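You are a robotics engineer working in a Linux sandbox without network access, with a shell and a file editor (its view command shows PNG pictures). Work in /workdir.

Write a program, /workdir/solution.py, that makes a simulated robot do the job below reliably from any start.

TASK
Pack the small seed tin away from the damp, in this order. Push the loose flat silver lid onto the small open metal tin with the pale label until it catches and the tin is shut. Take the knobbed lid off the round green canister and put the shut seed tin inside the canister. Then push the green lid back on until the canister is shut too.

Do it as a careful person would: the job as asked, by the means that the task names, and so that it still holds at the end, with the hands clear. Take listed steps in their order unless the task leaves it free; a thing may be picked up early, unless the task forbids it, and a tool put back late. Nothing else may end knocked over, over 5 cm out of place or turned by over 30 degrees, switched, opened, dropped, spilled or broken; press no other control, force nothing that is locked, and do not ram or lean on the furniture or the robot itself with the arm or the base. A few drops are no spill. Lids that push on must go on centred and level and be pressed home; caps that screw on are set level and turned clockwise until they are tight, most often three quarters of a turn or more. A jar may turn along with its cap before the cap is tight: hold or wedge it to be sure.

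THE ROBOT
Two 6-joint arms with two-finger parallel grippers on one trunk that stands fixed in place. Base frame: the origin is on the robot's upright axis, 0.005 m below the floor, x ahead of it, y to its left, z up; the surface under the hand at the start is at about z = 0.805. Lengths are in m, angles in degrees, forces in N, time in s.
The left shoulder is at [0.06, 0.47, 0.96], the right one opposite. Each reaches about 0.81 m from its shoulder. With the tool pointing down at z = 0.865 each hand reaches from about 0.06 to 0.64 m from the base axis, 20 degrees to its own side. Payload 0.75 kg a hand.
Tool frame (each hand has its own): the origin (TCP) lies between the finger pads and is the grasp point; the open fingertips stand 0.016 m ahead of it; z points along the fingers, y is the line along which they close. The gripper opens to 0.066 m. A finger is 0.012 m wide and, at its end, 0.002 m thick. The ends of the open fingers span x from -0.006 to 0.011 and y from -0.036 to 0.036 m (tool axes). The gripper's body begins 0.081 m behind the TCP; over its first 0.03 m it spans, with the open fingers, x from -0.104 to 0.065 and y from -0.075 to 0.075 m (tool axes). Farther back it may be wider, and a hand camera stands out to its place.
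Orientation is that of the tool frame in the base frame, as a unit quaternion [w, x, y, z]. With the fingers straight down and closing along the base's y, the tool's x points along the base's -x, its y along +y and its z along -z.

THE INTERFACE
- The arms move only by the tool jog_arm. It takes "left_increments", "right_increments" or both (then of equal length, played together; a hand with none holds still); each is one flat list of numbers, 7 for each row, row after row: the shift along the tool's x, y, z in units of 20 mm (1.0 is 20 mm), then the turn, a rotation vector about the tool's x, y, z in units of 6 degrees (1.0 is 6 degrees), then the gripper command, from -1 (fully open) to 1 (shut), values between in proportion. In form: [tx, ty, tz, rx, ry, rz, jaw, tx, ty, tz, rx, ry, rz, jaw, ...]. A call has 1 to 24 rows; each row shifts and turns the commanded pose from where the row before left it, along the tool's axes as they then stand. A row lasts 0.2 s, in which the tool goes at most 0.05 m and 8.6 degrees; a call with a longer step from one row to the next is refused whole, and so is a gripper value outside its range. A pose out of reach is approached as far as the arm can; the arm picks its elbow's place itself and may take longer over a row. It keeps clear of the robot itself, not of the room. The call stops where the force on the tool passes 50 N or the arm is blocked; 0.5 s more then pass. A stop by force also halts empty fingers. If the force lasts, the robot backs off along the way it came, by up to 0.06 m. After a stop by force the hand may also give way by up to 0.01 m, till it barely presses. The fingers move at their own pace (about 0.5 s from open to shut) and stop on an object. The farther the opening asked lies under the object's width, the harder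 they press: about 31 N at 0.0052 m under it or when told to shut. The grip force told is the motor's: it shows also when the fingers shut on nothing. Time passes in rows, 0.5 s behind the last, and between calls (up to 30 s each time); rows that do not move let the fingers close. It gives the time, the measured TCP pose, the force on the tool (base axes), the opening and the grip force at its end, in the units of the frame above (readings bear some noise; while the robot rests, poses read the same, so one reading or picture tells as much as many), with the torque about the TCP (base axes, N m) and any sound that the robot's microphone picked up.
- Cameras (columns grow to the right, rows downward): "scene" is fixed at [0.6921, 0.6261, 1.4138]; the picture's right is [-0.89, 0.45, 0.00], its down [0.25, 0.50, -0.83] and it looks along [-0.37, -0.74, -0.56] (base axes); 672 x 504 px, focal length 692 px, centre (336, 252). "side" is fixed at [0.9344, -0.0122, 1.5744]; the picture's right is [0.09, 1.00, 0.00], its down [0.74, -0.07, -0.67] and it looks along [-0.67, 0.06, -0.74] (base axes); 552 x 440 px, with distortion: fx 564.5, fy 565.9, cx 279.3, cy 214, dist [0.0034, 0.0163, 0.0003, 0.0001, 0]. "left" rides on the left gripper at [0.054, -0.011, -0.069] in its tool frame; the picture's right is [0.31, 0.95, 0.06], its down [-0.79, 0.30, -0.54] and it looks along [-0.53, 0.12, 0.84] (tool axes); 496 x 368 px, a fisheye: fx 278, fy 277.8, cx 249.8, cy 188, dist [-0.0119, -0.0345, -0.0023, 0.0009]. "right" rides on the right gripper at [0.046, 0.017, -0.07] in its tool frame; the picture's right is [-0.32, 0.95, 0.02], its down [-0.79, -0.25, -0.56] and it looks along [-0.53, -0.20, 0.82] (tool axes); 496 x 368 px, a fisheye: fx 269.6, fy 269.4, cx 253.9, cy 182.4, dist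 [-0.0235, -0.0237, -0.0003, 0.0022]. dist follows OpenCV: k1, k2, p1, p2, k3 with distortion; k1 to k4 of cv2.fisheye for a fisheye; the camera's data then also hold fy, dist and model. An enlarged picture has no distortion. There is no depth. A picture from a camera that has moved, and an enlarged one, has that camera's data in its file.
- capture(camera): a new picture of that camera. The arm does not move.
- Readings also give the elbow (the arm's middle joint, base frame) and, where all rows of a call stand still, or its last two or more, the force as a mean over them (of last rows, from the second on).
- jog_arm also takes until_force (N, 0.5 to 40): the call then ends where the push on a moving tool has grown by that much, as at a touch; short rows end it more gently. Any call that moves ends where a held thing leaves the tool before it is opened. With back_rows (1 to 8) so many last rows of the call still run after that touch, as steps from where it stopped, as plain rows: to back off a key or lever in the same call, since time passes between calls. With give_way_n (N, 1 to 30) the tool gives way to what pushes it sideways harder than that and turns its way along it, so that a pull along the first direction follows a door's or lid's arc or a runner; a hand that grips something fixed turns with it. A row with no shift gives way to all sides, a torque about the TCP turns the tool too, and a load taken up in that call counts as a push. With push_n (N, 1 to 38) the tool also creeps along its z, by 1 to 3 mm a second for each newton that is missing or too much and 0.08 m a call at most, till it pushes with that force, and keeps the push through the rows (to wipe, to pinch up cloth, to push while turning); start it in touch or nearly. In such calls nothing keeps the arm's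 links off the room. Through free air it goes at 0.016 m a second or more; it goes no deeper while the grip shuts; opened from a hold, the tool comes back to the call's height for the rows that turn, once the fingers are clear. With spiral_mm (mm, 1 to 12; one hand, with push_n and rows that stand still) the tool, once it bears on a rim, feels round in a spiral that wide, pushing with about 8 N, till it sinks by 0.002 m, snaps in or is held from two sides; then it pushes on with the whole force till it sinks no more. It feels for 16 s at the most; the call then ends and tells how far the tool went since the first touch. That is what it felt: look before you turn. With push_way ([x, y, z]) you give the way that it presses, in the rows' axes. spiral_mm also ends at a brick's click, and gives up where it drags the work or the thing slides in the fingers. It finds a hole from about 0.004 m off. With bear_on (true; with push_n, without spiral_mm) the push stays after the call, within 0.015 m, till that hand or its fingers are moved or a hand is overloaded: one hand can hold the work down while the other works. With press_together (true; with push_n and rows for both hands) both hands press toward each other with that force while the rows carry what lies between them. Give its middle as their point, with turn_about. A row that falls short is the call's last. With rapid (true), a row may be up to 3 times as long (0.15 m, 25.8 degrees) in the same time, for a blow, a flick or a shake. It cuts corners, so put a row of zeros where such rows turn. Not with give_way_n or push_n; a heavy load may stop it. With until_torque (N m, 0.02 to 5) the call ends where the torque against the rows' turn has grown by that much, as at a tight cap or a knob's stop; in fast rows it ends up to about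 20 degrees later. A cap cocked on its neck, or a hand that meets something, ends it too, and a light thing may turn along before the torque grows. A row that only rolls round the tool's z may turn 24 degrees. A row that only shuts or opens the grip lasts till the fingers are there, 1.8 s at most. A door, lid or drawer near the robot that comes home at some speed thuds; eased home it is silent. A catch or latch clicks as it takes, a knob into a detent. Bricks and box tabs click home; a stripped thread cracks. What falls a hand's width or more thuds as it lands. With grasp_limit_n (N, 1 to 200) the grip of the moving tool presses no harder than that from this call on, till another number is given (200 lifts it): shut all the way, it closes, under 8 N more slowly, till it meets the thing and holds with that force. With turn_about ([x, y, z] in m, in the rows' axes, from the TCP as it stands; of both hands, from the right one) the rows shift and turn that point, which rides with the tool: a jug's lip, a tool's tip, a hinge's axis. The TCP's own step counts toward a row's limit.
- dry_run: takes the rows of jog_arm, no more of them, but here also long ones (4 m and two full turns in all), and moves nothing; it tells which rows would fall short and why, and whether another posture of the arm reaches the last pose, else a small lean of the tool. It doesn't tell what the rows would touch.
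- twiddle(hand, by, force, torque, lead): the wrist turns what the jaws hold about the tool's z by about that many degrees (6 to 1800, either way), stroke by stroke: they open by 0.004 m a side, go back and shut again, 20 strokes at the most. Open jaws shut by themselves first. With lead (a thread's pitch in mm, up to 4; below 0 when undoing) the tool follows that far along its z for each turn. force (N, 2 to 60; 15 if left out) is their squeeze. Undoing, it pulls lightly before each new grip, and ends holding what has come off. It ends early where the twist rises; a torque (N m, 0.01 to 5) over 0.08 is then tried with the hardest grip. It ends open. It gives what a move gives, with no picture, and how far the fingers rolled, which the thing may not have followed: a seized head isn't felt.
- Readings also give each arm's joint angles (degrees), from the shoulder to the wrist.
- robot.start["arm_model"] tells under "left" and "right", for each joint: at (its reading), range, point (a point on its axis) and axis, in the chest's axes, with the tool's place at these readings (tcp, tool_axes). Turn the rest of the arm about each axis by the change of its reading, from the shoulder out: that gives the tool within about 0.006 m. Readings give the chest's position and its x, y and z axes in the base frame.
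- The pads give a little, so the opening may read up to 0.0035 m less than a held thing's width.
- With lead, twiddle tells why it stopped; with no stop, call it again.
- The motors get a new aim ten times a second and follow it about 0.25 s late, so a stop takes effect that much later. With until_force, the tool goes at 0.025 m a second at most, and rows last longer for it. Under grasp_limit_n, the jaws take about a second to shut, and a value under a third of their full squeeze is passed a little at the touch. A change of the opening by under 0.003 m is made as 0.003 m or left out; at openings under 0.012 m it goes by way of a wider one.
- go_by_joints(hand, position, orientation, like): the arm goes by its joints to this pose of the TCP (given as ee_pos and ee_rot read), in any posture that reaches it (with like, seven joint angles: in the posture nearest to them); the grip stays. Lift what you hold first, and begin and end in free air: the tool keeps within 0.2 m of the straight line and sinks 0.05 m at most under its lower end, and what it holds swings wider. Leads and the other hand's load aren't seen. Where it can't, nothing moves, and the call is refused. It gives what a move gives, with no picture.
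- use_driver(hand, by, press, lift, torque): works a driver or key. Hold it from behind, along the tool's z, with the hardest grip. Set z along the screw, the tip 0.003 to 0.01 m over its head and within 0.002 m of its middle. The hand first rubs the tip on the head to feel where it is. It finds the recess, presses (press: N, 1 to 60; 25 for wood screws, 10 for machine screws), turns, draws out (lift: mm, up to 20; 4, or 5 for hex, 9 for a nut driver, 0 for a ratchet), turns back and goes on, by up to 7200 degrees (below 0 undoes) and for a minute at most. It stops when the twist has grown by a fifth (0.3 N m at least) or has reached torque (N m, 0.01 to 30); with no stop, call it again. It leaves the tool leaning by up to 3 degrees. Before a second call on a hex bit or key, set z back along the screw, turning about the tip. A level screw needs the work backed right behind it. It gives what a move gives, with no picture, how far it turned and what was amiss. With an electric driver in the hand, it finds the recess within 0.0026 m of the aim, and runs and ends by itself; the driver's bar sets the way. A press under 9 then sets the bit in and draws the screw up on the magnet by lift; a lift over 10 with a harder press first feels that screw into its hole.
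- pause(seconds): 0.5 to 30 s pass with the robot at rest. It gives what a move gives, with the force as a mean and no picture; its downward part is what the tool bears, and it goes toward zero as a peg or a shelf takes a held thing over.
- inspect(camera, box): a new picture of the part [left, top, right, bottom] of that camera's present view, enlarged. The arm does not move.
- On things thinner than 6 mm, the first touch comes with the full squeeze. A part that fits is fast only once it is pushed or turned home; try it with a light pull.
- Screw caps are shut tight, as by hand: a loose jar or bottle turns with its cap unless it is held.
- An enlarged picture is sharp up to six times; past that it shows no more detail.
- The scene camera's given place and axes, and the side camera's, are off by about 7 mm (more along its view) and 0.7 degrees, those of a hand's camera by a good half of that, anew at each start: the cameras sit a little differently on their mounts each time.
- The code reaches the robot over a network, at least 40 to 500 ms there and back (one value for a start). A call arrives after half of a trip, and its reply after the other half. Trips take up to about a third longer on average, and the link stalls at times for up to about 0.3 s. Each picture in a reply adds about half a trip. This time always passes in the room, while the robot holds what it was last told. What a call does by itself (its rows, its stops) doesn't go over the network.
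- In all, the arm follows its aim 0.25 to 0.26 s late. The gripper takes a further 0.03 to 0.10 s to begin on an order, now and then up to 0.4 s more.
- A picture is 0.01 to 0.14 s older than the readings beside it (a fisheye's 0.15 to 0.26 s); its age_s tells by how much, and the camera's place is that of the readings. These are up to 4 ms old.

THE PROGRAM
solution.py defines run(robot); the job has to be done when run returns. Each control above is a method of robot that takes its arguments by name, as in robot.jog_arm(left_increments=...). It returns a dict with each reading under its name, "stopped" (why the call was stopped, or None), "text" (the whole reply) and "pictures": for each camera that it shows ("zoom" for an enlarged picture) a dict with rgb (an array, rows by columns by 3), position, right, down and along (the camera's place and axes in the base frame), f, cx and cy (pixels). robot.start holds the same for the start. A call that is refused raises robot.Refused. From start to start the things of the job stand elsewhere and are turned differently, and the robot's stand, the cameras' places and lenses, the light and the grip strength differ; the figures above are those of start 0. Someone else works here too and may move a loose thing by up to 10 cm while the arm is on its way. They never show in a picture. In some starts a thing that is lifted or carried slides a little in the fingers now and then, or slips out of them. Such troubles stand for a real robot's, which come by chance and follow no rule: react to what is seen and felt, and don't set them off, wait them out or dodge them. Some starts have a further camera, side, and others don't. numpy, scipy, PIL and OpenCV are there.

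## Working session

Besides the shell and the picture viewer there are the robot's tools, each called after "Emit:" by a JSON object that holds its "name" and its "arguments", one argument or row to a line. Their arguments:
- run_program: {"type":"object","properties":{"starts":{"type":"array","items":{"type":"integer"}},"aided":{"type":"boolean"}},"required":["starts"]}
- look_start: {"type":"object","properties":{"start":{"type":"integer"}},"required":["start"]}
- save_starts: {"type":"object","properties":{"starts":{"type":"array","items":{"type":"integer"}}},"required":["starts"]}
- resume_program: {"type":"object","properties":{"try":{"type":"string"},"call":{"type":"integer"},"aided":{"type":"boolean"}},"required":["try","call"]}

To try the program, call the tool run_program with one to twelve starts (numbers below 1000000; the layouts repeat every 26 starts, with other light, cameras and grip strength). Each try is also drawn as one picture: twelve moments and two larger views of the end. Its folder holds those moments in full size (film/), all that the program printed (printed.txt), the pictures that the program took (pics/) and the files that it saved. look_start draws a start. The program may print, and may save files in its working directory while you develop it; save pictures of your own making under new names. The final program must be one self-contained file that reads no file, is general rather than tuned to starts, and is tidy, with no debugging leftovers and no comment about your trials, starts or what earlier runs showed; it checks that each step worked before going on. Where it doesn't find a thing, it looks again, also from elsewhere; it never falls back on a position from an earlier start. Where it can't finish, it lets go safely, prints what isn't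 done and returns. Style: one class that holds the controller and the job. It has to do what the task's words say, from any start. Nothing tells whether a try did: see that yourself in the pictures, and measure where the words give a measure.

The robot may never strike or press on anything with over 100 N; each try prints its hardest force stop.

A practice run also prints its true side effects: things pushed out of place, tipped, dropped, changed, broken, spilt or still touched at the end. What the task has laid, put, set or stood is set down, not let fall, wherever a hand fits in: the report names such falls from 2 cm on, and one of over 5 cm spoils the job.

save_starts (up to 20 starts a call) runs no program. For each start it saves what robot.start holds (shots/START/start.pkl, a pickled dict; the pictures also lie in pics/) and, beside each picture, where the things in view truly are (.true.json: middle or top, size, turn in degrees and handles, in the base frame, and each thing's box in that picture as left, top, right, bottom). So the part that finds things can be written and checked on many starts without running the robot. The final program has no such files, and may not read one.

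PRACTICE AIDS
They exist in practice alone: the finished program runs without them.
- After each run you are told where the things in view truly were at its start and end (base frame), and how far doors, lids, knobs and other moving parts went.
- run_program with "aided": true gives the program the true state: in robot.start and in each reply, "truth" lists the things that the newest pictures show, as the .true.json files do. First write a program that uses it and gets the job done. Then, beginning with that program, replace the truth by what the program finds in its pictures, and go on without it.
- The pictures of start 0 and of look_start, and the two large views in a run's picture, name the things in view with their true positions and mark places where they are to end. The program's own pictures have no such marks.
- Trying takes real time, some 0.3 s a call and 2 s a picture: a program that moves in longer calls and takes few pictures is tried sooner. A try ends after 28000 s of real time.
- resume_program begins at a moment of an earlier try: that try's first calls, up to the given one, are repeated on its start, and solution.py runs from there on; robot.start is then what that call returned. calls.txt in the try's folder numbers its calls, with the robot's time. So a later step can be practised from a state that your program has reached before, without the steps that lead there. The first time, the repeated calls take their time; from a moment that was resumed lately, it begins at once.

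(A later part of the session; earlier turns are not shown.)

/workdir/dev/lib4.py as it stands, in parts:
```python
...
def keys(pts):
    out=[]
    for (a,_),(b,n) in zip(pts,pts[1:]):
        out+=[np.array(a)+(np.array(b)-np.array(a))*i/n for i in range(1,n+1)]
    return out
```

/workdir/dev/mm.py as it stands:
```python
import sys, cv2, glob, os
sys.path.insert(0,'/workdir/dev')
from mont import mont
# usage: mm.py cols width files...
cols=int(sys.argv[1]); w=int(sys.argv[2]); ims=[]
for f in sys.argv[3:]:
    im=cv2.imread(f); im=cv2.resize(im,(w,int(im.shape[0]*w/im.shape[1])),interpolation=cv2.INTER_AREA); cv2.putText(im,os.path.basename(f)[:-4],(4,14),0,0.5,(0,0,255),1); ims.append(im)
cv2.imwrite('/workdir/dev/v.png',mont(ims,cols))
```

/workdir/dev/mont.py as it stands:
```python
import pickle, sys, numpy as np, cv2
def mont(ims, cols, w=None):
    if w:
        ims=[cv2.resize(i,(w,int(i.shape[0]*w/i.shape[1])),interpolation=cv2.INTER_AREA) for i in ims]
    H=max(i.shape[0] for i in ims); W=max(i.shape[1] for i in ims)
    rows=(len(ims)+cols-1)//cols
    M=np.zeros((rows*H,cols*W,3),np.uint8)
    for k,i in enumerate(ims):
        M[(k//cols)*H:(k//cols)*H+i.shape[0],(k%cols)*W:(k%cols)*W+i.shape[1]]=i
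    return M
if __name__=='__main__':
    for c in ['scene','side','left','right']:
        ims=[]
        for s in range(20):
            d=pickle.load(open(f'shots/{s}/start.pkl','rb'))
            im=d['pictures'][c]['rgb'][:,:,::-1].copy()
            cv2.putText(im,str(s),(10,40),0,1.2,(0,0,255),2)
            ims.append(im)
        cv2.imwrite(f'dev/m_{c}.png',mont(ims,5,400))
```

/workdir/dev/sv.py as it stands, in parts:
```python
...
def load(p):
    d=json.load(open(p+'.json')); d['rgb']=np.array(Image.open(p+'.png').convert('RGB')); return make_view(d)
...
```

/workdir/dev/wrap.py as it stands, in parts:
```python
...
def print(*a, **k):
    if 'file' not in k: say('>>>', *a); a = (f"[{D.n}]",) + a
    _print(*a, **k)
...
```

```bash
cd /workdir && sed -n 800,1130p dev/main.py
```

```text
        places = np.array([thing.place for thing in self.others()])
        if len(places):
            self.bare |= np.any([bare_bench(view, places.mean(0)) for view, _ in views], axis=0)
            self.bench_front = self.bench_front or places[:, 0].min() - 0.02

    def sight(self, arm, thing, spread=0.012):
        """Measures a standing thing with the hand's camera. As it is upright, its wall shows the hand's tilt."""
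        shape = thing.shape
        view, position, axes = self.look_closely(arm, shape, thing.place, spread + 0.004)
        found = measure(view, shape, [(thing.place, UP)], [spread, spread, min(spread, 0.024)])
        tilt = rotvec_of(turn_between(found.up, UP)) @ axes
        stands = abs(found.place[2] - BENCH_HEIGHT) < 0.027 and length(rotvec_of(arm.skew) + tilt) < MOST_SKEW
        if found.match < 0.23 or found.support < 0.42 or not stands:
            thing.misses.append(Record(place=thing.place, support=np.clip(found.support, 0.1, 0.5)))
            raise RuntimeError(f"the {thing.name} does not show where it was")
        trust = np.clip((apart(view.eye, found.place) - shape.radius) * shape.height / 0.002, 0.2, 1)
        top = (found.place + shape.height * found.up - position) @ axes
        arm.skew = arm.skew @ turn(trust * tilt)
        thing.place = position + axes @ turn(trust * tilt) @ top - shape.height * UP
        thing.misses = [miss for miss in thing.misses if apart(miss.place, thing.place) > 0.04]
        return thing.place

    def sight_load(self, arm):
        """Measures how the held thing now sits in the fingers, and gives that fit."""
        load, shape, (position, axes) = arm.load, arm.load.thing.shape, self.pose(arm)
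        view, position, axes = self.look_closely(arm, shape, position + axes @ load.place, 0.012)
        middle = position + axes @ (load.place + shape.grip * load.up)
        ups = [axes @ turn([0, tilt, 0]) @ load.up for tilt in (0, -0.12, 0.12, -0.24, 0.24)]
        found = measure(view, shape, [(middle - shape.grip * up, up) for up in ups], [0.009] * 3)
        if found.match < 0.15 or found.support < 0.35:
            raise RuntimeError(f"the {load.thing.name} does not show in the fingers as it was taken")
        load.place, load.up = (found.place - position) @ axes, found.up @ axes
        return found

    def peek(self, arm, base, place):
        """Where the open base stands near this place, by the part of it that shows beside the load."""
        view, position, axes = self.look_closely(arm, base.open_shape, place, 0.02)
        hide_thing(view, arm.load.thing.shape, position + axes @ arm.load.place, axes @ arm.load.up)
        place, match = search(view, base.open_shape, place, UP, [0.018, 0.018, 0], least_share=0.25)[0]
        if match < 0.22:
            raise RuntimeError(f"the {base.name} does not show under the {arm.load.thing.name}")
        return place

    def locate(self, arm, thing):
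        """Brings the empty hand high over a thing that is known roughly, and sights it."""
        for other in self.arms:
            if other is not arm:
                self.park(other)
        position = thing.place + CLEAR_HEIGHT * UP
        axes, = self.choose_axes(arm, [(position, 0)], self.things)
        self.travel(arm, position - 0.02 * outward(axes), axes)
        if arm.camera.match < 0.85:
            self.look_round(arm)
        self.sight(arm, thing, spread=0.045)

    def tin_shows_in_canister(self, arm):
        self.locate(arm, self.can)
        view, offsets = self.look_closely(arm, OPEN_CAN, self.can.place, 0.045)[0], grid([0.018, 0.018, 0], 0.001)
        return score(view, STOWED_TIN, self.can.place + offsets[length(offsets) < 0.0185], UP, 0.001).max() > 0.49

    # ------------------------------------------------------------ handling

    def grasp(self, arm, thing, axes):
        """Sights the thing from just above it, goes down round it and shuts the fingers."""
        shape, load = thing.shape, make_load(thing, axes)
        hover = (shape.height - shape.grip + 0.024) * UP
        for _ in range(3):
            expected = thing.place
            self.travel(arm, *load_pose(load, expected + hover, axes))
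            if length(self.sight(arm, thing) - expected) < 0.008:
                break
        self.glide(arm, load_pose(load, thing.place + hover - 0.008 * UP, axes), step=0.004)
        if self.lower(arm, *load_pose(load, thing.place, axes)) > 0.004:
            raise RuntimeError(f"the fingers did not get down round the {thing.name}")
        self.set_fingers(arm, 0.0)
        if not self.holds(arm, shape):
            raise RuntimeError(f"the fingers did not shut on the {thing.name}")
        arm.load = load

    def carry(self, arm, place, axes):
        """Takes the load's foot to a place, no higher than the things on the way demand."""
        load, (here, here_axes) = arm.load, self.pose(arm)
        position, axes = load_pose(load, place, axes)
        way = np.linspace(here + here_axes @ load.place, place, 30)
        tops = [other.place[2] + other.shape.height + 0.02 for other in self.others(load.thing)
                if apart(way, other.place).min() < other.shape.radius + 0.08]
        self.travel(arm, position, axes, max(tops, default=0) + position[2] - place[2])

    def set_down(self, arm, spot, axes):
        thing = arm.load.thing
        self.carry(arm, spot + 0.018 * UP, axes)
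        with suppress(RuntimeError):  # it can be set down by touch alone
            self.sight_load(arm)
        if self.lower(arm, *load_pose(arm.load, spot, axes), beyond=0.014) < -0.012:
            self.bare &= apart(BENCH, spot) > 0.06
            raise RuntimeError(f"nothing bore the {thing.name} where it was to stand")
        thing.place = spot
        self.let_go(arm)

    def bring_within_range(self, thing, arms):
        """Moves the thing to a handier spot if one of these arms would have to lean far; tells whether it did."""
        arm = self.nearer_arm(thing)
        arms = {user.name: user for user in (*arms, arm)}.values()
        spot = self.free_spot(thing, arms)
        before, after = (max(apart(user.shoulder, place) for user in arms) for place in (thing.place, spot))
        if before < max(EASY_RANGE, after + 0.03):
            return False
        self.locate(arm, thing)
        spot = self.free_spot(thing, arms)
        stations = [(place + thing.shape.grip * UP, 0.04) for place in (thing.place, spot)]
        at_thing, at_spot = self.choose_axes(arm, stations, [thing])
        self.grasp(arm, thing, at_thing)
        self.rise(arm, 0.02)
        self.set_down(arm, spot, at_spot)
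        return True

    def hook_on(self, arm, base, axes, tilted_rim, level_rim):
        """Takes the held lid along HOOK_PATH and tells whether it then sits level over the rim."""
        shape, legs = base.lid.shape, []
        for (start, _), (end, count) in zip(HOOK_PATH, HOOK_PATH[1:]):
            legs.append([])
            for out, above, dip in 0.001 * np.linspace(start, end, count + 1):
                place = level_rim + (tilted_rim - level_rim) * dip / HOOK_DIP + out * outward(axes) + above * UP
                legs[-1].append(load_pose(arm.load, place, axes, dip / shape.radius))
        self.glide(arm, legs[0][0], step=0.008)
        self.follow(arm, legs[0][1:])
        miss = np.clip(legs[0][-1][0] - self.pose(arm)[0], -0.004, 0.004)
        self.follow(arm, [(position + 0.8 * miss, axes) for leg in legs[1:] for position, axes in leg[1:]])
        base.place = level_rim - base.shape.height * UP + HOOK_PUSH * outward(axes)
        seat = base.place + (base.shape.height - shape.depth) * UP
        self.lower(arm, *load_pose(arm.load, seat, axes), beyond=0.009)
        lid = self.sight_load(arm)
        return base.caught or (-0.007 < (lid.place - seat)[2] < 0.5 * shape.depth and apart(lid.up, UP) < 0.11)

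    # ------------------------------------------------------------ steps

    def put_lid_on(self, base):
        """Takes the lid from the bench and leaves it centred and level on the base's rim."""
        lid = base.lid
        require(lid, base, self.can)
        arm = self.nearer_arm(lid if base is self.tin else base)
        if base is self.tin:
            self.bring_within_range(base, [arm, self.nearer_arm(self.can)])
        self.locate(arm, lid)
        base.lid_guesses = None
        self.locate(arm, base)
        rim, grip = base.shape.height * UP, lid.shape.grip * UP
        at_lid, at_base = self.choose_axes(arm, [(lid.place + grip, 0.04), (base.place + rim + grip, 0.05)], [lid])

        # The lid will hide the base, so the empty hand measures it from the poses that it will have.
        held = make_load(lid, at_lid)
        aside = lid.shape.radius * (0.3 * outward(at_base) - arm.side * at_base[:, 1]) + 0.03 * UP
        marks, skews = [], []
        for offset, tilt in ((aside, 0), (0.02 * UP, HOOK_DIP / lid.shape.radius), (0.01 * UP, 0)):
            self.travel(arm, *load_pose(held, base.place + rim + offset, at_base, tilt))
            marks.append(self.sight(arm, base))
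            skews.append(arm.skew)
        marks = np.array(marks)

        self.rise(arm, max(base.place[2] + CLEAR_HEIGHT - self.pose(arm)[0][2], 0))
        self.grasp(arm, lid, at_lid)
        self.rise(arm, 0.02)
        self.listening_to = base
        for _ in range(3):
            arm.skew = skews[0]
            self.carry(arm, base.place + rim + aside, at_base)
            self.sight_load(arm)
            marks += self.peek(arm, base, marks[0] + base.place - marks[2]) - marks[0]
            arm.skew = skews[2]
            if self.hook_on(arm, base, at_base, marks[1] + rim, marks[2] + rim):
                note_lid(base, on=True)
                self.let_go(arm)
                return
            self.rise(arm, 0.03)
        raise RuntimeError(f"the {lid.name} did not go over the rim")

    def press_home(self, base):
        """Presses the middle of the lid with the shut fingertips, harder and harder, until it snaps."""
        require(base)
        arm = min(self.arms, key=lambda arm: apart(self.pose(arm)[0], base.place))
        if apart(self.pose(arm)[0], base.place) > 0.03:
            arm = self.nearer_arm(base)
            self.locate(arm, base)
        top = base.shape.height * UP
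        axes, = self.choose_axes(arm, [(base.place + top + 0.016 * UP, 0.04)], [base])
        tip = axes @ (TIP - [TIP_HALF_WIDTH * np.clip(8 * axes[2, 0], -1, 1), 0, 0])
        self.travel(arm, base.place + top - tip + 0.016 * UP, axes)
        position = self.sight(arm, base) + top - tip
        self.set_fingers(arm, 0.0)
        self.listening_to = base
        gap = self.lower(arm, position, axes, beyond=0.009)
        if abs(gap) < 0.007:
            self.press(arm, tip, until=lambda: base.caught)
        self.rise(arm, 0.025)
        self.set_fingers(arm, FULL_OPENING)
        if base.caught:
            return
        if gap <= -0.007:
            doubt_lid(base, likely_on=False)
            raise RuntimeError(f"no lid was felt on the {base.name}")
        self.anchor(arm)
        self.take_lid_off(base)
        if not base.caught:
            raise RuntimeError(f"the {base.lid.name} did not snap")

    def take_lid_off(self, base):
        """Lifts the lid and lays it on the bench; if the base comes along, both are put back and count as caught."""
        require(base)
        lid, arm = base.lid, self.nearer_arm(base)
        self.locate(arm, base)
        lid.place = base.place
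        spot = self.free_spot(lid, [arm])
        stations = [(base.place + base.shape.grip * UP, 0.05), (spot + lid.shape.grip * UP, 0.04)]
        at_base, at_spot = self.choose_axes(arm, stations, [base])
        self.listening_to, was_caught = base, base.caught
        self.grasp(arm, base, at_base)
        base.lid_guesses = None
        self.rise(arm, 0.035)
        whole, arm.load = arm.load, make_load(lid, at_base)
        note_lid(base, on=False)
        if base.caught or not was_caught:  # no pop told that the base has stayed behind
            self.carry(arm, base.place + (base.shape.height + 0.03) * UP - 0.04 * arm.side * at_base[:, 1], at_base)
            try:
                self.peek(arm, base, base.place)
            except RuntimeError:
                arm.load, spot, at_spot = whole, base.place, at_base
        base.caught = arm.load is whole
        note_lid(base, on=base.caught)
        self.set_down(arm, spot, at_spot)

    def open_canister(self):
        self.take_lid_off(self.can)
        if self.can.caught:
            raise RuntimeError("the green lid did not come off")

    def stow_tin(self):
        require(self.can)
        arm = self.nearer_arm(self.can)
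        self.listening_to = self.tin
        if not self.tin_shows_in_canister(arm):
            self.stand_tin_in_canister(arm)
            if not self.tin_shows_in_canister(arm):
                raise RuntimeError("the seed tin does not show in the canister")
        self.tin.loose = False

    def stand_tin_in_canister(self, arm):
        can, tin = self.can, self.tin
        require(tin)
        if self.bring_within_range(tin, [arm]):
            self.locate(arm, can)
        over = (OPEN_CAN.height + 0.02) * UP
        stations = [(tin.place + SHUT_TIN.grip * UP, 0.08), (can.place + over + SHUT_TIN.grip * UP, 0)]
        at_tin, at_can = self.choose_axes(arm, stations, [tin])
        aside = -0.04 * arm.side * at_can[:, 1]
        self.travel(arm, stations[1][0] + aside, at_can)
        self.sight(arm, can)
        skew = arm.skew
        self.locate(arm, tin)
        self.grasp(arm, tin, at_tin)
        self.rise(arm, 0.02)
        arm.skew = skew
        self.carry(arm, can.place + over + aside, at_can)
        if not tin.caught:
            arm.load = make_load(tin.lid, at_tin)
            note_lid(tin, on=False)
            raise RuntimeError("the seed tin came off its lid")
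        self.sight_load(arm)
        can.place = self.peek(arm, can, can.place)
        # Leaning fingers get deepest with the tin a little beyond the middle.
        floor = can.place + OPEN_CAN.floor * UP + min(-0.025 * at_can[2, 0], 0.012) * outward(at_can)
        self.glide(arm, load_pose(arm.load, floor + over - 0.004 * UP, at_can),
                   load_pose(arm.load, floor + 0.03 * UP, at_can), step=0.01)
        if self.lower(arm, *load_pose(arm.load, floor, at_can), beyond=0.003) > 0.035:
            raise RuntimeError("the seed tin did not go down into the canister")
        self.let_go_in_canister(arm)

    def steps_left(self):
        can, tin = self.can, self.tin
        steps = [(tin.shape is OPEN_TIN, "put the silver lid on the seed tin", lambda: self.put_lid_on(tin)),
                 (not tin.caught, "press the silver lid home", lambda: self.press_home(tin)),
                 (tin.loose and can.shape is SHUT_CAN, "open the canister", self.open_canister),
                 (tin.loose, "put the seed tin in the canister", self.stow_tin),
                 (tin.loose or can.shape is OPEN_CAN, "put the green lid back on", lambda: self.put_lid_on(can)),
                 (tin.loose or not can.caught, "press the green lid home", lambda: self.press_home(can))]
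        return [Record(words=words, do=do) for wanted, words, do in steps if wanted]

    def free_hands(self):
        """Sets down whatever is held, and takes both hands, open, out of the way."""
        for arm in self.arms:
            if arm.load:
                thing = arm.load.thing
                self.rise(arm, 0.02)
                spot = thing.place if thing is self.can else self.free_spot(thing, [arm])
                self.set_down(arm, spot, self.pose(arm)[1])
            self.set_fingers(arm, FULL_OPENING)
            self.park(arm)

    def work(self, attempt):
        """Looks at the bench afresh, from elsewhere in later attempts, and does the steps that are left."""
        self.free_hands()
        for base in (self.tin, self.can):
            if base.lid_guesses:
                note_lid(base, on=next(base.lid_guesses) or base.caught)
        self.survey(attempt // 2 % len(LOOKOUTS))
        while self.steps_left():
            self.steps_left()[0].do()

    def run(self):
        persist(self.work, MOST_ATTEMPTS)
        hands_clear = persist(lambda _: self.free_hands(), 4)
        undone = [step.words for step in self.steps_left()] + ([] if hands_clear else ["take the hands clear"])
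        print("Not done: " + "; ".join(undone) + "." if undone else "The shut seed tin is in the shut canister.")


def run(robot):
    SeedTinPacker(robot).run()
```

```bash
cd /workdir && ls; ls tries 2>/dev/null | tail -5; D=$(ls -d */027_start85 027_start85 2>/dev/null); echo $D; ls $D; sed -n 120,156p $D/calls.txt | cut -c1-260; cat $D/printed.txt
```

```text
dev
pics
runs
shots
solution.py
start0
runs/027_start85
calls.txt
film
film.png
pics
printed.txt
solution.py
120 227.1 s jog_arm
121 228.3 s jog_arm
122 229.5 s jog_arm
123 230.7 s jog_arm
124 231.8 s jog_arm
125 233.0 s jog_arm
126 234.1 s jog_arm
127 235.3 s jog_arm
128 236.5 s jog_arm
129 237.6 s jog_arm
130 239.4 s jog_arm
131 242.1 s jog_arm
132 247.1 s jog_arm
133 247.3 s inspect
134 250.7 s jog_arm
135 251.9 s jog_arm
136 253.0 s jog_arm
137 254.2 s jog_arm
138 255.3 s jog_arm
139 256.5 s jog_arm
140 257.7 s jog_arm
141 258.9 s jog_arm
142 260.0 s jog_arm
143 261.2 s jog_arm
144 262.4 s jog_arm
145 263.9 s jog_arm
146 266.3 s jog_arm
147 267.5 s jog_arm
148 269.0 s jog_arm
149 274.2 s jog_arm
150 274.4 s inspect
151 281.6 s jog_arm
152 283.0 s jog_arm
153 284.0 s go_by_joints
154 285.0 s go_by_joints
155 285.3 s capture
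156 285.7 s capture
Setback: the canister does not show where it was.
Setback: the green lid shows in no camera.
Setback: the green lid shows in no camera.
Setback: the green lid shows in no camera.
Setback: the green lid shows in no camera.
Setback: the green lid shows in no camera.
Setback: the green lid shows in no camera.
Setback: the green lid shows in no camera.
Setback: the green lid shows in no camera.
Setback: the green lid shows in no camera.
Setback: the green lid shows in no camera.
Setback: the green lid shows in no camera.
Not done: put the green lid back on; press the green lid home.
```

```bash
cd /workdir && cat dev/wrap.py; cat dev/mk.sh; cat dev/ed.py; cat dev/judge.py; cat dev/inject.py
```

```text
# ======== development logging ========
import pickle, traceback, time
np.set_printoptions(precision=4, suppress=True, linewidth=200)
D = Record(T={}, log=[], ims=[], n=0, last=None, fit=None, job=None)
NAMES = {"silver lid": "tin lid", "green lid": "lid", "seed tin": "marigold seed tin", "canister": "storage tin"}
def mm(v, d=1): return str(np.round(np.asarray(v) * 1000, d).tolist()).replace(' ', '')
def tfoot(n):
    t = D.T.get(NAMES.get(n, n))
    return None if t is None else np.array(t['centre'][:2] + [t['foot_top_z'][0]])
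def say(*a):
    with open('trace.txt', 'a') as f: print(f"[{D.n} {D.job.reading['time_s']:.0f}s]", *a, file=f)
def snap(view, shape, place, up, text):
    F = turn_between(UP, up); P, T, c, w = outline(shape, (view.eye - place) @ F, 0.005); U = project(view, P[w > 0] @ F.T + place)
    im = np.clip(view.image, 0, 255).astype(np.uint8)[:, :, ::-1].copy(); im[view.clear == 0, 0] = 130
    k = 300 / max(im.shape[:2]); im = cv2.resize(im, None, fx=k, fy=k, interpolation=cv2.INTER_AREA)
    for u in U: cv2.circle(im, tuple(int(np.clip(a * 16, -1e6, 1e6)) for a in (u + .5) * k - .5), 12, (0, 0, 255), -1, cv2.LINE_AA, 4)
    out = np.zeros((300, 300, 3), np.uint8); out[:im.shape[0], :im.shape[1]] = im[:300, :300]
    text = f"{D.n} {text}"; cv2.putText(out, text, (3, 13), 0, 0.45, (255, 255, 255), 3); cv2.putText(out, text, (3, 13), 0, 0.45, (200, 0, 0), 1); D.ims.append(out)
def shname(shape): return [k for k, v in globals().items() if v is shape and k.isupper()][0]
def keep(view, shape, args):
    D.log.append(('view', dict(n=D.n, eye=view.eye, axes=view.axes, clear=np.packbits(view.clear), shape=shname(shape), args=args)))
_search, _measure = search, measure
def search(view, shape, *a, **k):
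    r = _search(view, shape, *a, **k)
    if not D.last or D.last[0] is not view or D.last[1] is not shape: keep(view, shape, (a, k))
    D.last = (view, shape, r[0]); return r
def measure(view, shape, *a, **k):
    r = _measure(view, shape, *a, **k); D.fit = r; snap(view, shape, r.place, r.up, f"{r.match:.2f} {r.support:.2f}"); return r
_score = score
def score(view, shape, *a, **k):
    r = _score(view, shape, *a, **k)
    if shape is STOWED_TIN: say(' inside', f"{r.max():.2f}"); snap(view, shape, a[0][r.argmax()], UP, f"in {r.max():.2f}")
    return r
def after(name, fn=None, before=None):
    old = getattr(SeedTinPacker, name, None)
    if old is None: return
    def new(self, *a, **k):
        if before: before(self, *a, **k)
        r = 'FAIL'
        try:
            r = old(self, *a, **k); return r
        finally:
            try:
                if fn: fn(self, r, *a, **k)
            except Exception: say('log error', name, traceback.format_exc()[-300:])
    setattr(SeedTinPacker, name, new)
def failed(r): return isinstance(r, str) and r == 'FAIL'
def on_call(s, r, control, **k):
    D.n += 1
    if failed(r): return say('REFUSED', control)
    t = r.get('truth')
    if t:
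        for th in (t['things'] if isinstance(t, dict) else t): D.T[th['name']] = th
    D.log.append((control, dict(r, n=D.n, args=k)))
    if r.get('heard') or r['stopped']: say('  !!', r.get('heard'), r['stopped'])
after('call', on_call)
def on_sight(s, r, arm, thing, *a, **k):
    t = tfoot(thing.name)
    say(' sight', arm.name[0], thing.name, 'FAIL' if failed(r) else mm(thing.place), f"m{D.fit.match:.2f} s{D.fit.support:.2f} up", np.round(np.degrees(D.fit.up[:2]), 1), 'skew', np.round(np.degrees(rotvec_of(arm.skew)), 1), '' if t is None else 'err ' + mm(thing.place - t))
after('sight', on_sight)
def rel(a, b):
    A, B = tfoot(a), tfoot(b)
    return '' if A is None or B is None else f"rel {mm(A - B, 0)} tilts {D.T[NAMES[a]]['tilt']} {D.T[NAMES[b]]['tilt']}"
def on_load(s, r, arm, *a, **k):
    L = arm.load; n = L.thing.name
    say(' load', n, 'FAIL' if failed(r) else '', 'grip at', mm(L.place + L.thing.shape.grip * L.up), 'up', np.round(np.degrees(L.up[:2]), 1), f"m{D.fit.match:.2f} s{D.fit.support:.2f} tilt {np.degrees(apart(D.fit.up, UP)):.1f} w{s.reading[arm.name + '_grip_width']}", rel(n, 'seed tin' if n == 'silver lid' else 'canister'))
after('sight_load', on_load)
def on_peek(s, r, arm, base, place, *a, **k):
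    v, sh, (p, m) = D.last; snap(v, sh, p, UP, f"peek {m:.2f}"); say(' peek', f"{m:.2f}", mm(p - place), 'FAIL' if failed(r) else '')
after('peek', on_peek)
TR = []
after('nudge', lambda s, r, arm, p, R: TR.append((s.pose(arm)[0], s.reading[arm.name + '_contact_force'][2])))
after('lower', lambda s, r, arm, p, R, **k: say(' lower', ' '.join(f"{mm(q - p)[1:-1]}|{f:.0f}" for q, f in (TR if len(TR) < 9 else TR[:2] + TR[-6:])), len(TR)), lambda s, arm, *a, **k: (TR.clear(), TR.append((s.pose(arm)[0], 0))))
def on_follow(s, r, arm, poses, *a, **k):
    if len(poses) > 1:
        e = s.pose(arm)[0] - poses[-1][0]
        if length(e) > 0.004 or D.hook: say('   follow', arm.name[0], len(poses), mm(e))
D.hook = False
def on_drive(s, r, arm, aims, *a, **k):
    D.log.append(('drive', dict(n=D.n, arm=arm.name, aims=np.array(aims), q0=D.q0, q=s.angles(arm), aim=arm.aim, load=arm.load and arm.load.thing.name, by=traceback.extract_stack()[-3].name)))
after('drive', on_drive, lambda s, arm, *a, **k: setattr(D, 'q0', s.angles(arm)))
after('follow', on_follow)
after('hook_on', lambda s, r, *a, **k: (setattr(D, 'hook', False), say(' HOOK', r)), lambda *a, **k: setattr(D, 'hook', True))
def on_survey(s, r, *a):
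    say('survey', *[f"{t.name} {None if t.place is None else mm(t.place, 0)}" + ('' if t.place is None or tfoot(t.name) is None else ' err ' + mm(t.place - tfoot(t.name), 0)) for t in s.things if t.loose], 'cams', [(round(float(a.camera.match), 2), mm(a.camera.eye - a.camera.given_eye)) for a in s.arms])
after('survey', on_survey)
def on_spot(s, r, thing, arms):
    im = cv2.cvtColor(np.uint8(s.bare).reshape(BENCH_SHAPE) * 200, cv2.COLOR_GRAY2BGR)
    for p, rad, c in [(t.place, t.shape.radius, (255, 0, 0)) for t in s.others()] + [(r, thing.shape.radius, (0, 0, 255))]:
        cv2.circle(im, tuple(int(v) for v in ((p - BENCH[0]) / BENCH_STEP)[1::-1]), int(rad / BENCH_STEP), c, 1)
    out = np.zeros((300, 300, 3), np.uint8); out[:121, :221] = im[::-1, ::-1]; D.ims.append(out); say(' spot', thing.name, mm(r, 0))
after('free_spot', on_spot)
after('choose_axes', lambda s, r, arm, st, lo, *a, **k: len(lo) < 4 and say(' axes', arm.name[0], 'lean', round(np.degrees(np.arccos(min(-r[0][2, 2], 1)))), 'swing', [round(np.degrees(np.arctan2(*outward(R)[1::-1]) - bearing_from(arm, x[0]))) for R, x in zip(r, st)]))
for _n in ('put_lid_on', 'press_home', 'open_canister', 'take_lid_off', 'stow_tin', 'free_hands', 'set_down', 'grasp'):
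    after(_n, None, lambda s, *a, _n=_n, **k: say(_n.upper(), *[x.name for x in a if hasattr(x, 'name')]))
_print = print
def print(*a, **k):
    if 'file' not in k: say('>>>', *a); a = (f"[{D.n}]",) + a
    _print(*a, **k)
def run(robot):
    D.job = job = SeedTinPacker(robot); D.log.append(('start', robot.start)); t0 = time.process_time()
    try: job.run()
    finally:
        say('cpu', round(time.process_time() - t0), 'leads', *[np.round(np.degrees(x), 2) for a in job.arms for x in (a.shoulder_trim,)])
        pickle.dump(D.log, open('log.pkl', 'wb')); ims = D.ims + [np.zeros((300, 300, 3), np.uint8)] * (-len(D.ims) % 7)
        for i in range(0, len(ims), 42): cv2.imwrite(f'fits{i // 42}.jpg', np.vstack([np.hstack(ims[j:j + 7]) for j in range(i, min(i + 42, len(ims)), 7)]))
#!/bin/sh
cd /workdir/dev && sed "s/^MOST_ATTEMPTS = .*/MOST_ATTEMPTS = ${1:-5}/" main.py | cat - wrap.py > ../solution.py && python3 -c "import sys; sys.path.insert(0,'/workdir'); import solution"
P='/workdir/dev/main.py'
class Ed:
    def __init__(s,p=P): s.p=p; s.t=open(p).read()
    def rep(s,a,b):
        assert s.t.count(a)==1,(s.t.count(a),a); s.t=s.t.replace(a,b)
    def span(s,a,b,new):
        assert s.t.count(a)==1,(s.t.count(a),a); i=s.t.index(a); j=s.t.index(b,i+1); s.t=s.t[:i]+new+s.t[j:]
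    def save(s): open(s.p,'w').write(s.t)
import glob,sys,re
for run in sorted(sum([glob.glob('/workdir/runs/'+a+'*') for a in sys.argv[1:]],[])):
    T=open(run+'/trace.txt').read()
    def lo(p): 
        v=[float(x) for x in re.findall(p,T)]; return min(v) if v else None
    ok='\n'.join(l for l in T.split('\n') if 'FAIL' not in l); TT=T; T=ok
    print(run.split('_')[-1],'hooks',''.join(x[0] for x in re.findall(r'HOOK (\w+)',TT)),'inside',*re.findall(r'inside (\S+)',T),'sight',lo(r'sight .* m([\d.]+)'),lo(r'sight .* s([\d.]+)'),'load',lo(r'load .* m([\d.]+)'),lo(r'load .* s([\d.]+)'),'peek',lo(r'peek ([\d.]+)'),'fails',*re.findall(r'sight . (.*) FAIL.*err (\S+)',TT))


PLAN = {(1.147, -0.508, 1.534): 'nopop', (-0.146, 0.419, 1.447): 'nosnap_tin', (1.035, -0.692, 1.458): 'weak_tin', (0.596, 0.383, 1.572): 'drop:silver lid:2', (0.811, 0.598, 1.724): 'drop:seed tin:3:shut', (0.725, -0.538, 1.491): 'drop:green lid:1', (1.011, -0.548, 1.693): 'drop:seed tin:2:shut', (1.35, -0.535, 1.875): 'drop:silver lid:4', (0.796, 0.263, 1.63): 'drop:canister:1', (0.764, -0.26, 1.592): 'nosnap_can', (0.669, 0.511, 1.478): 'drop:seed tin:1:shut', (0.902, 0.039, 1.502): 'drop:silver lid:1'}
_call, _drive, _press = SeedTinPacker.call, SeedTinPacker.drive, SeedTinPacker.press
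I = Record(plan=None, count=0)
class Deaf:
    def __init__(s, robot): s.r = robot; s.Refused = robot.Refused
    def __getattr__(s, name):
        def f(**k):
            r = getattr(s.r, name)(**k); h = str(r.get('heard', '')); L = D.job.listening_to
            if (I.plan == 'nopop' and 'pop' in h) or (I.plan == 'nosnap_tin' and 'snap' in h and L is D.job.tin) or (I.plan == 'nosnap_can' and 'snap' in h and L is D.job.can):
                say('INJECT', I.plan); I.plan = ''; r = dict(r, heard='')
            return r
        return f
def call(s, control, **k):
    if I.plan is None:
        p = np.array(s.robot.start['pictures']['scene']['position']); I.plan = PLAN[min(PLAN, key=lambda q: length(p - q))]; print('plan', I.plan); s.robot = Deaf(s.robot)
    return _call(s, control, **k)
def press(s, arm, tip, until):
    if I.plan == 'weak_tin': I.plan = ''; return say('INJECT weak')
    _press(s, arm, tip, until)
def drive(s, arm, aims, rests=1):
    _drive(s, arm, aims, rests)
    w = I.plan.split(':')
    if w[0] == 'drop' and arm.load and arm.load.thing.name == w[1] and (len(w) < 4 or arm.load.thing.shape is SHUT_TIN):
        I.count += 1
        if I.count == int(w[2]):
            say('INJECT', I.plan); I.plan = ''; arm.opening = FULL_OPENING; _drive(s, arm, [], 3)
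SeedTinPacker.call, SeedTinPacker.drive, SeedTinPacker.press = call, drive, press
```

```bash
cd /workdir && cp dev/main.py dev/main_027.py && cat > solution.py <<'E'
import numpy as np
def show(tag, r):
    print(tag, r['time_s'], *[(k, r[k]) for k in r if any(s in k for s in ('ee_pos','ee_rot','grip_width','contact_force','finger_force'))], r.get('heard'))
    t = r.get('truth')
    if t:
        for th in (t['things'] if isinstance(t, dict) else t):
            if th['name'] in ('lid',): print('   ', th)
def run(robot):
    show('start', robot.start)
    for c in ('scene', 'left', 'right'):
        r = robot.capture(camera=c)
        t = r.get('truth')
        for th in (t['things'] if isinstance(t, dict) else t):
            if th['name'] in ('lid',): print('   ', c, th)
E
```

```text
(no output)
```

Emit:
{"name": "resume_program", "arguments": {
  "try": "027_start85",
  "call": 148,
  "aided": true
}}

```text
start 85: the program ran to its end; ended at 270 s after 3 calls; force stops 0; side effects: powder tin/cap is still touched; powder tin/cap does not stay where it was left; picture: runs/028_start85/film.png
truly, at the start (base frame, m): marigold seed tin middle [0.539, 0.038, 0.833], turned -88.0 degrees; storage tin middle [0.517, 0.27, 0.849], turned 114.0 degrees; lid middle [0.517, 0.27, 0.902], turned 114.0 degrees; plant label middle [0.631, -0.562, 0.805], turned -112.0 degrees; ball of twine middle [0.709, -0.695, 0.839], turned -85.0 degrees; small spray bottle middle [0.703, -0.851, 0.917], turned 115.0 degrees; small spray bottle trigger middle [0.716, -0.879, 0.985], turned to -0.0 degrees (shut 0.0, open 20.0); grow bag rim middle [0.425, 0.651, 0.997]
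truly, at the end (base frame, m): marigold seed tin middle [0.471, 0.001, 0.833], turned -99.0 degrees; storage tin middle [0.518, 0.268, 0.849], turned 116.0 degrees; lid middle [0.658, 0.325, 0.861], turned 126.0 degrees; dry leaf middle [0.649, 0.479, 0.805], turned -22.0 degrees; dry leaf middle [0.693, 0.503, 0.807], turned -10.0 degrees; bark crumb middle [0.588, 0.487, 0.805], turned -38.0 degrees; measuring spoon middle [0.857, 0.226, 0.809], turned 23.0 degrees; mycorrhizae pouch middle [0.814, 0.026, 0.859], turned -116.0 degrees; black nursery pot middle [0.828, 0.684, 0.897], turned -33.0 degrees; blueberry plant middle [0.846, 0.674, 1.065], turned -85.0 degrees; open grow bag middle [0.425, 0.651, 0.881], turned -85.0 degrees; tin lid middle [0.471, 0.001, 0.859], turned -80.0 degrees; grow bag rim middle [0.425, 0.651, 0.997]; pouch top middle [0.876, -0.005, 0.931]
truly, parts that move: small spray bottle trigger turns from 0 (shut) to 20 (open) degrees: -0 at the start, -0 to -0 on the way, -0 at the end
start 269.0 ('left_ee_pos', [0.6638, 0.3483, 0.8835]) ('left_ee_rot', [0.101, 0.103, 0.989, -0.018]) ('left_contact_force', [21.3, -3.5, -3.0]) ('left_grip_width', 0.0655) ('left_finger_force', 0.0) ('right_ee_pos', [0.2599, -0.2501, 1.0797]) ('right_ee_rot', [-0.028, -0.176, 0.984, -0.01]) ('right_contact_force', [9.7, 9.5, 3.9]) ('right_grip_width', 0.0658) ('right_finger_force', 0.0) None
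    {'name': 'lid', 'centre': [0.658, 0.325, 0.861], 'size': [0.101, 0.101, 0.044], 'yaw': 126.0, 'tilt': 1, 'foot_top_z': [0.838, 0.884], 'handles': [[0.658, 0.325, 0.878]]}
    scene {'name': 'lid', 'centre': [0.658, 0.325, 0.861], 'size': [0.101, 0.101, 0.044], 'yaw': 126.0, 'tilt': 1, 'foot_top_z': [0.838, 0.884], 'handles': [[0.658, 0.325, 0.878]]}
    left {'name': 'lid', 'centre': [0.658, 0.325, 0.861], 'size': [0.101, 0.101, 0.044], 'yaw': 126.0, 'tilt': 1, 'foot_top_z': [0.838, 0.884], 'handles': [[0.658, 0.325, 0.878]]}
    right {'name': 'lid', 'centre': [0.658, 0.325, 0.861], 'size': [0.101, 0.101, 0.044], 'yaw': 126.0, 'tilt': 1, 'foot_top_z': [0.838, 0.884], 'handles': [[0.658, 0.325, 0.878]]}
```

```bash
cd /workdir && cat > solution.py <<'E'
import numpy as np, cv2
def show(tag, r):
    print(tag, r['time_s'], *[r['left_' + k] for k in ('ee_pos','ee_rot','grip_width','contact_force','finger_force')], r.get('heard'))
    lid(r)
def lid(r):
    t = r.get('truth')
    if t:
        for th in (t['things'] if isinstance(t, dict) else t):
            if th['name'] in ('lid',): print('   ', th['centre'], th['tilt'], th['foot_top_z'], th['yaw']); return th
def box(pic, p, h):
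    A = np.array([pic['right'], pic['down'], pic['along']]); l = A @ (np.array(p) - pic['position'])
    u = np.array([pic['cx'], pic['cy']]) + pic['f'] * l[:2] / l[2]; d = pic['f'] * h / l[2]
    return [int(u[0] - d), int(u[1] - d), int(u[0] + d), int(u[1] + d)]
def run(robot):
    show('start', robot.start)
    r = robot.capture(camera='scene'); th = lid(r); pic = r['pictures']['scene']
    robot.inspect(camera='scene', box=box(pic, th['centre'], 0.06)); robot.capture(camera='left')
    j = 1 - 2 * 0.028 / 0.066
    show('open', robot.jog_arm(left_increments=[0, 0, 0, 0, 0, 0, j] * 3))
    robot.inspect(camera='scene', box=box(pic, th['centre'], 0.06)); lid(robot.capture(camera='left'))
E
```

```text
(no output)
```

Emit:
{"name": "resume_program", "arguments": {
  "try": "027_start85",
  "call": 145,
  "aided": true
}}

```text
start 85: the program ran to its end; ended at 267 s after 6 calls; force stops 0; side effects: powder tin/cap is still touched; picture: runs/029_start85/film.png
truly, at the start (base frame, m): marigold seed tin middle [0.539, 0.038, 0.833], turned -88.0 degrees; storage tin middle [0.517, 0.27, 0.849], turned 114.0 degrees; lid middle [0.517, 0.27, 0.902], turned 114.0 degrees; plant label middle [0.631, -0.562, 0.805], turned -112.0 degrees; ball of twine middle [0.709, -0.695, 0.839], turned -85.0 degrees; small spray bottle middle [0.703, -0.851, 0.917], turned 115.0 degrees; small spray bottle trigger middle [0.716, -0.879, 0.985], turned to -0.0 degrees (shut 0.0, open 20.0); grow bag rim middle [0.425, 0.651, 0.997]
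truly, at the end (base frame, m): marigold seed tin middle [0.471, 0.001, 0.833], turned -99.0 degrees; storage tin middle [0.518, 0.268, 0.849], turned 116.0 degrees; lid middle [0.66, 0.344, 0.826], turned 126.0 degrees; bark crumb middle [0.732, 0.432, 0.805], turned -12.0 degrees; bark crumb middle [0.747, 0.433, 0.805], turned 1.0 degrees; dry leaf middle [0.649, 0.479, 0.805], turned -22.0 degrees; dry leaf middle [0.693, 0.503, 0.807], turned -10.0 degrees; measuring spoon middle [0.857, 0.226, 0.809], turned 23.0 degrees; mycorrhizae pouch middle [0.814, 0.026, 0.859], turned -116.0 degrees; black nursery pot middle [0.828, 0.684, 0.897], turned -33.0 degrees; blueberry plant middle [0.846, 0.674, 1.065], turned -85.0 degrees; open grow bag middle [0.425, 0.651, 0.881], turned -85.0 degrees; tin lid middle [0.471, 0.001, 0.859], turned -80.0 degrees; grow bag rim middle [0.425, 0.651, 0.997]; pouch top middle [0.876, -0.005, 0.931]
truly, parts that move: small spray bottle trigger turns from 0 (shut) to 20 (open) degrees: -0 at the start, -0 to -0 on the way, -0 at the end
start 263.9 [0.6624, 0.3485, 0.8481] [0.096, 0.101, 0.99, -0.019] 0.0273 [17.5, -2.1, 11.4] 0.0 None
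    [0.66, 0.344, 0.826] 0 [0.804, 0.848] 126.0
    [0.66, 0.344, 0.826] 0 [0.804, 0.848] 126.0
open 266.4 [0.6624, 0.3485, 0.8481] [0.096, 0.101, 0.99, -0.019] 0.0273 [17.3, -2.1, 12.2] 0.0 None
    [0.66, 0.344, 0.826] 0 [0.804, 0.848] 126.0
    [0.66, 0.344, 0.826] 0 [0.804, 0.848] 126.0
```

```bash
cd /workdir && ls runs/029_start85/pics runs/028_start85/pics && python3 dev/mm.py 3 600 $(ls runs/029_start85/pics/*zoom*.png | head -1) $(ls runs/029_start85/pics/*left*.png | head -1) $(ls runs/028_start85/pics/*left*.png | tail -1)
```

```text
runs/028_start85/pics:
180_scene.json
180_scene.png
181_left.json
181_left.png
182_right.json
182_right.png

runs/029_start85/pics:
176_scene.json
176_scene.png
177_zoom.json
177_zoom.png
178_left.json
178_left.png
180_zoom.json
180_zoom.png
181_left.json
181_left.png
```

View /workdir/dev/v.png

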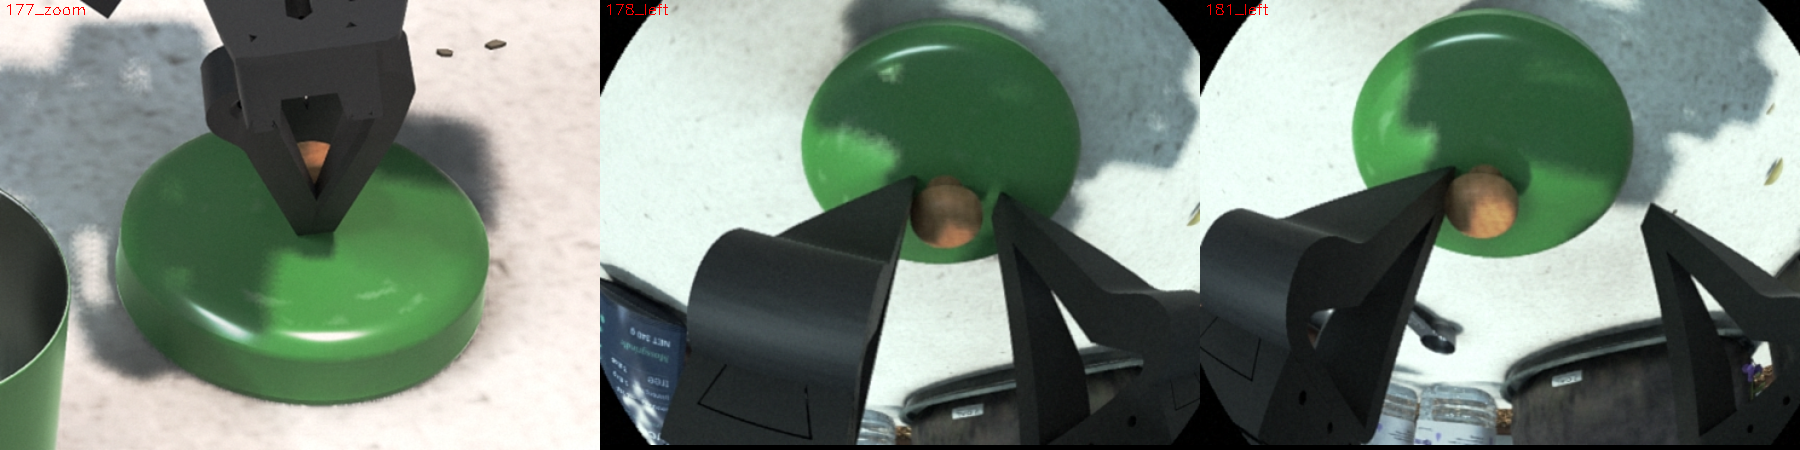

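```bash
cd /workdir && cat dev/rel.py; for d in runs/025_start5[7-9] runs/025_start6[0-4]; do grep -A4 "SET_DOWN" $d/trace.txt | grep -E "load|lower" | cut -c1-250; done; python3 - <<'E'
import pickle,glob,numpy as np
L=pickle.load(open(sorted(glob.glob('/workdir/runs/025*/log.pkl'))[0],'rb'))
for k,r in L[:200]:
    if k=='jog_arm': print(list(r.keys())); break
E
```

```text
import pickle,glob,sys,numpy as np
for run in sorted(sum([glob.glob('/workdir/runs/'+a+'*') for a in sys.argv[1:]],[])):
    L=pickle.load(open(f'{run}/log.pkl','rb')); prev=None; out=[]
    for k,r in L:
        if k!='jog_arm': continue
        t=r['truth']; t={x['name']:np.array(x['centre']) for x in (t['things'] if isinstance(t,dict) else t)}
        for a in('left','right'):
            if prev and r[a+'_grip_width']>prev[0][a+'_grip_width']+.003 and prev[0][a+'_finger_force']>10 and prev[0][a+'_grip_width']>.01:
                n=min(t,key=lambda n:np.linalg.norm(t[n]-r[a+'_ee_pos']))
                out.append(f"{n[:7]} {np.round((t[n]-prev[1][n])*1000).astype(int).tolist()} f{prev[0][a+'_contact_force'][2]:.0f} {r['time_s']-prev[0]['time_s']:.1f}s".replace(', ',','))
        prev=(r,t)
    print(run[-11:],' | '.join(out))
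[30 58s]  load seed tin  grip at [0.6,-0.3,7.5] up [-33.3   0. ] m0.61 s0.77 tilt 0.4 w0.0518 rel [-28.0,-126.0,20.0] tilts 0 0
[41 70s]  lower -0.1,1.6,21.6|0 -1.5,-0.9,16.6|4 0.4,-0.2,2.5|2 0.3,0.2,2.0|7 1.1,1.2,1.8|7 1.6,1.5,1.5|12 1.6,1.4,1.5|8 1.2,0.9,1.6|6 12
[129 212s]  load green lid  grip at [2.8,0.8,6.6] up [0.5 0.7] m0.49 s0.94 tilt 0.6 w0.0192 rel [107.0,127.0,18.0] tilts 1 0
[137 222s]  lower -0.8,2.2,19.9|0 0.8,1.7,14.2|-3 -1.5,0.2,7.8|5 -2.4,0.6,2.5|0 0.6,-1.0,2.4|3 1.1,-0.8,2.1|13 1.1,-0.7,2.0|11 0.6,-0.4,2.0|7 9
[97 175s]  load green lid  grip at [1.7,0.6,7.0] up [0.6 0.2] m0.46 s0.87 tilt 0.6 w0.0194 rel [-154.0,-44.0,20.0] tilts 0 0
[108 189s]  lower 1.7,-1.4,20.8|0 0.7,-0.3,18.1|4 0.5,-0.4,6.0|5 0.8,0.8,2.5|5 0.5,0.1,1.4|6 1.2,-0.6,1.0|12 1.1,-0.5,1.0|15 1.1,-0.5,0.9|16 12
[26 48s]  load seed tin  grip at [0.4,0.5,9.3] up [-20.4  -0.4] m0.68 s0.80 tilt 0.2 w0.0526 rel [-45.0,-269.0,13.0] tilts 0 0
[34 57s]  lower 0.5,-1.3,13.0|0 -0.5,0.0,8.5|5 -0.4,-1.0,1.8|4 0.5,-1.1,0.3|6 1.1,-1.5,0.3|8 0.9,-1.2,0.3|5 1.0,-1.2,0.2|11 0.9,-1.2,0.1|9 9
[104 186s]  load green lid  grip at [3.1,-0.4,8.3] up [-14.5  -1.7] m0.45 s0.80 tilt 1.5 w0.0199 rel [45.0,-153.0,13.0] tilts 1 0
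[110 194s]  lower -2.1,-0.3,15.0|0 -0.6,-1.9,10.8|-0 -0.7,0.1,6.5|4 0.1,0.4,2.9|0 0.9,-0.3,2.1|8 0.8,-0.3,2.1|11 0.7,-0.3,2.2|5 7
[29 59s]  load seed tin  grip at [1.2,-0.1,7.0] up [-25.6   0.5] m0.62 s0.71 tilt 0.9 w0.0522 rel [-47.0,-153.0,23.0] tilts 1 0
[43 78s]  lower 0.5,0.8,21.7|0 -0.8,0.2,20.9|0 0.5,-0.2,4.3|4 -1.2,0.7,0.9|4 -0.2,0.3,-0.5|5 -0.0,0.4,-1.9|6 1.1,1.7,-1.5|5 1.6,2.2,-1.9|8 15
[123 251s]  load green lid  grip at [2.8,0.5,7.0] up [0.6 0.6] m0.42 s0.79 tilt 0.7 w0.0184 rel [3.0,161.0,19.0] tilts 0 0
[134 267s]  lower 2.0,0.9,20.1|0 -1.1,1.5,17.1|4 -1.3,-0.4,6.7|4 0.6,-1.0,4.5|6 -0.7,-0.6,2.4|6 0.3,-0.3,0.6|3 0.8,-0.3,0.4|7 0.8,-0.3,0.3|10 12
[88 170s]  load green lid  grip at [3.5,-0.1,8.5] up [-33.2   0. ] m0.48 s0.75 tilt 0.9 w0.0198 rel [-153.0,89.0,17.0] tilts 1 0
[97 183s]  lower -0.5,2.0,18.8|0 -0.9,-0.2,15.3|1 -0.4,-0.7,8.8|4 -0.6,-0.1,5.3|6 -0.5,-0.4,3.1|5 0.3,-0.8,1.7|7 1.2,-1.3,1.1|8 0.8,-0.4,0.6|10 10
[30 54s]  load seed tin  grip at [2.0,-0.2,9.1] up [-20.8   1. ] m0.53 s0.65 tilt 0.8 w0.0521 rel [-75.0,-118.0,17.0] tilts 0 0
[39 64s]  lower 0.4,0.4,18.0|0 -1.7,0.5,12.2|4 -0.1,0.4,6.0|5 -0.1,-0.3,3.6|6 -0.2,-0.4,1.8|6 1.9,1.4,2.2|10 1.9,1.3,2.2|11 1.8,1.1,2.2|12 10
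[119 205s]  load green lid  grip at [3.4,-0.5,7.7] up [-15.   -0.7] m0.43 s0.83 tilt 0.7 w0.0194 rel [-28.0,157.0,19.0] tilts 0 0
[129 218s]  lower -0.1,-0.1,19.4|0 -0.1,0.2,16.2|5 -0.6,0.5,6.4|5 -0.1,0.4,3.9|5 -0.9,0.6,0.2|4 0.6,-0.4,0.1|14 0.9,-0.4,-0.0|16 1.0,-0.5,-0.0|13 11
[97 189s]  load green lid  grip at [3.6,0.6,7.4] up [-2.8  0.9] m0.54 s0.94 tilt 0.8 w0.0192 rel [144.0,76.0,18.0] tilts 0 0
[105 201s]  lower -0.0,1.7,18.4|0 0.3,2.8,9.5|-0 -0.8,-0.1,2.8|5 -0.7,0.3,0.9|9 -0.6,0.1,0.8|7 0.7,0.2,0.4|18 0.7,0.1,0.5|18 0.8,0.1,0.5|11 9
[41 100s]  load seed tin  grip at [3.8,0.3,8.0] up [-40.7   0.2] m0.69 s0.82 tilt 0.3 w0.0524 rel [-29.0,-217.0,19.0] tilts 1 0
[53 118s]  lower 1.6,1.6,18.7|0 0.1,0.6,17.7|4 0.0,0.1,4.9|3 0.9,0.3,2.6|3 1.1,0.5,0.5|5 1.2,0.2,-0.3|5 1.5,-0.1,-0.5|6 2.0,-0.4,-0.3|7 13
[145 298s]  load green lid  grip at [2.6,0.1,6.9] up [-0.2  0.3] m0.54 s0.82 tilt 0.1 w0.0191 rel [70.0,143.0,19.0] tilts 0 0
[156 314s]  lower 0.4,0.8,20.0|0 0.6,0.6,17.7|6 -0.2,-1.1,3.8|4 0.3,-1.2,1.3|6 0.5,-0.8,0.6|12 0.8,-0.6,0.4|14 0.8,-0.6,0.4|18 0.9,-0.5,0.3|21 12
['stopped', 'text', 'time_s', 'left_ee_pos', 'left_ee_rot', 'left_contact_force', 'left_mean force', 'left_ft_torque', 'left_grip_width', 'left_finger_force', 'left_joint angles', 'left_elbow', 'right_ee_pos', 'right_ee_rot', 'right_contact_force', 'right_mean force', 'right_ft_torque', 'right_grip_width', 'right_finger_force', 'right_joint angles', 'right_elbow', "left joints allow a turn about the tool's z of", 'chest position', 'chest axes', 'truth', 'pictures', 'n', 'args']
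```

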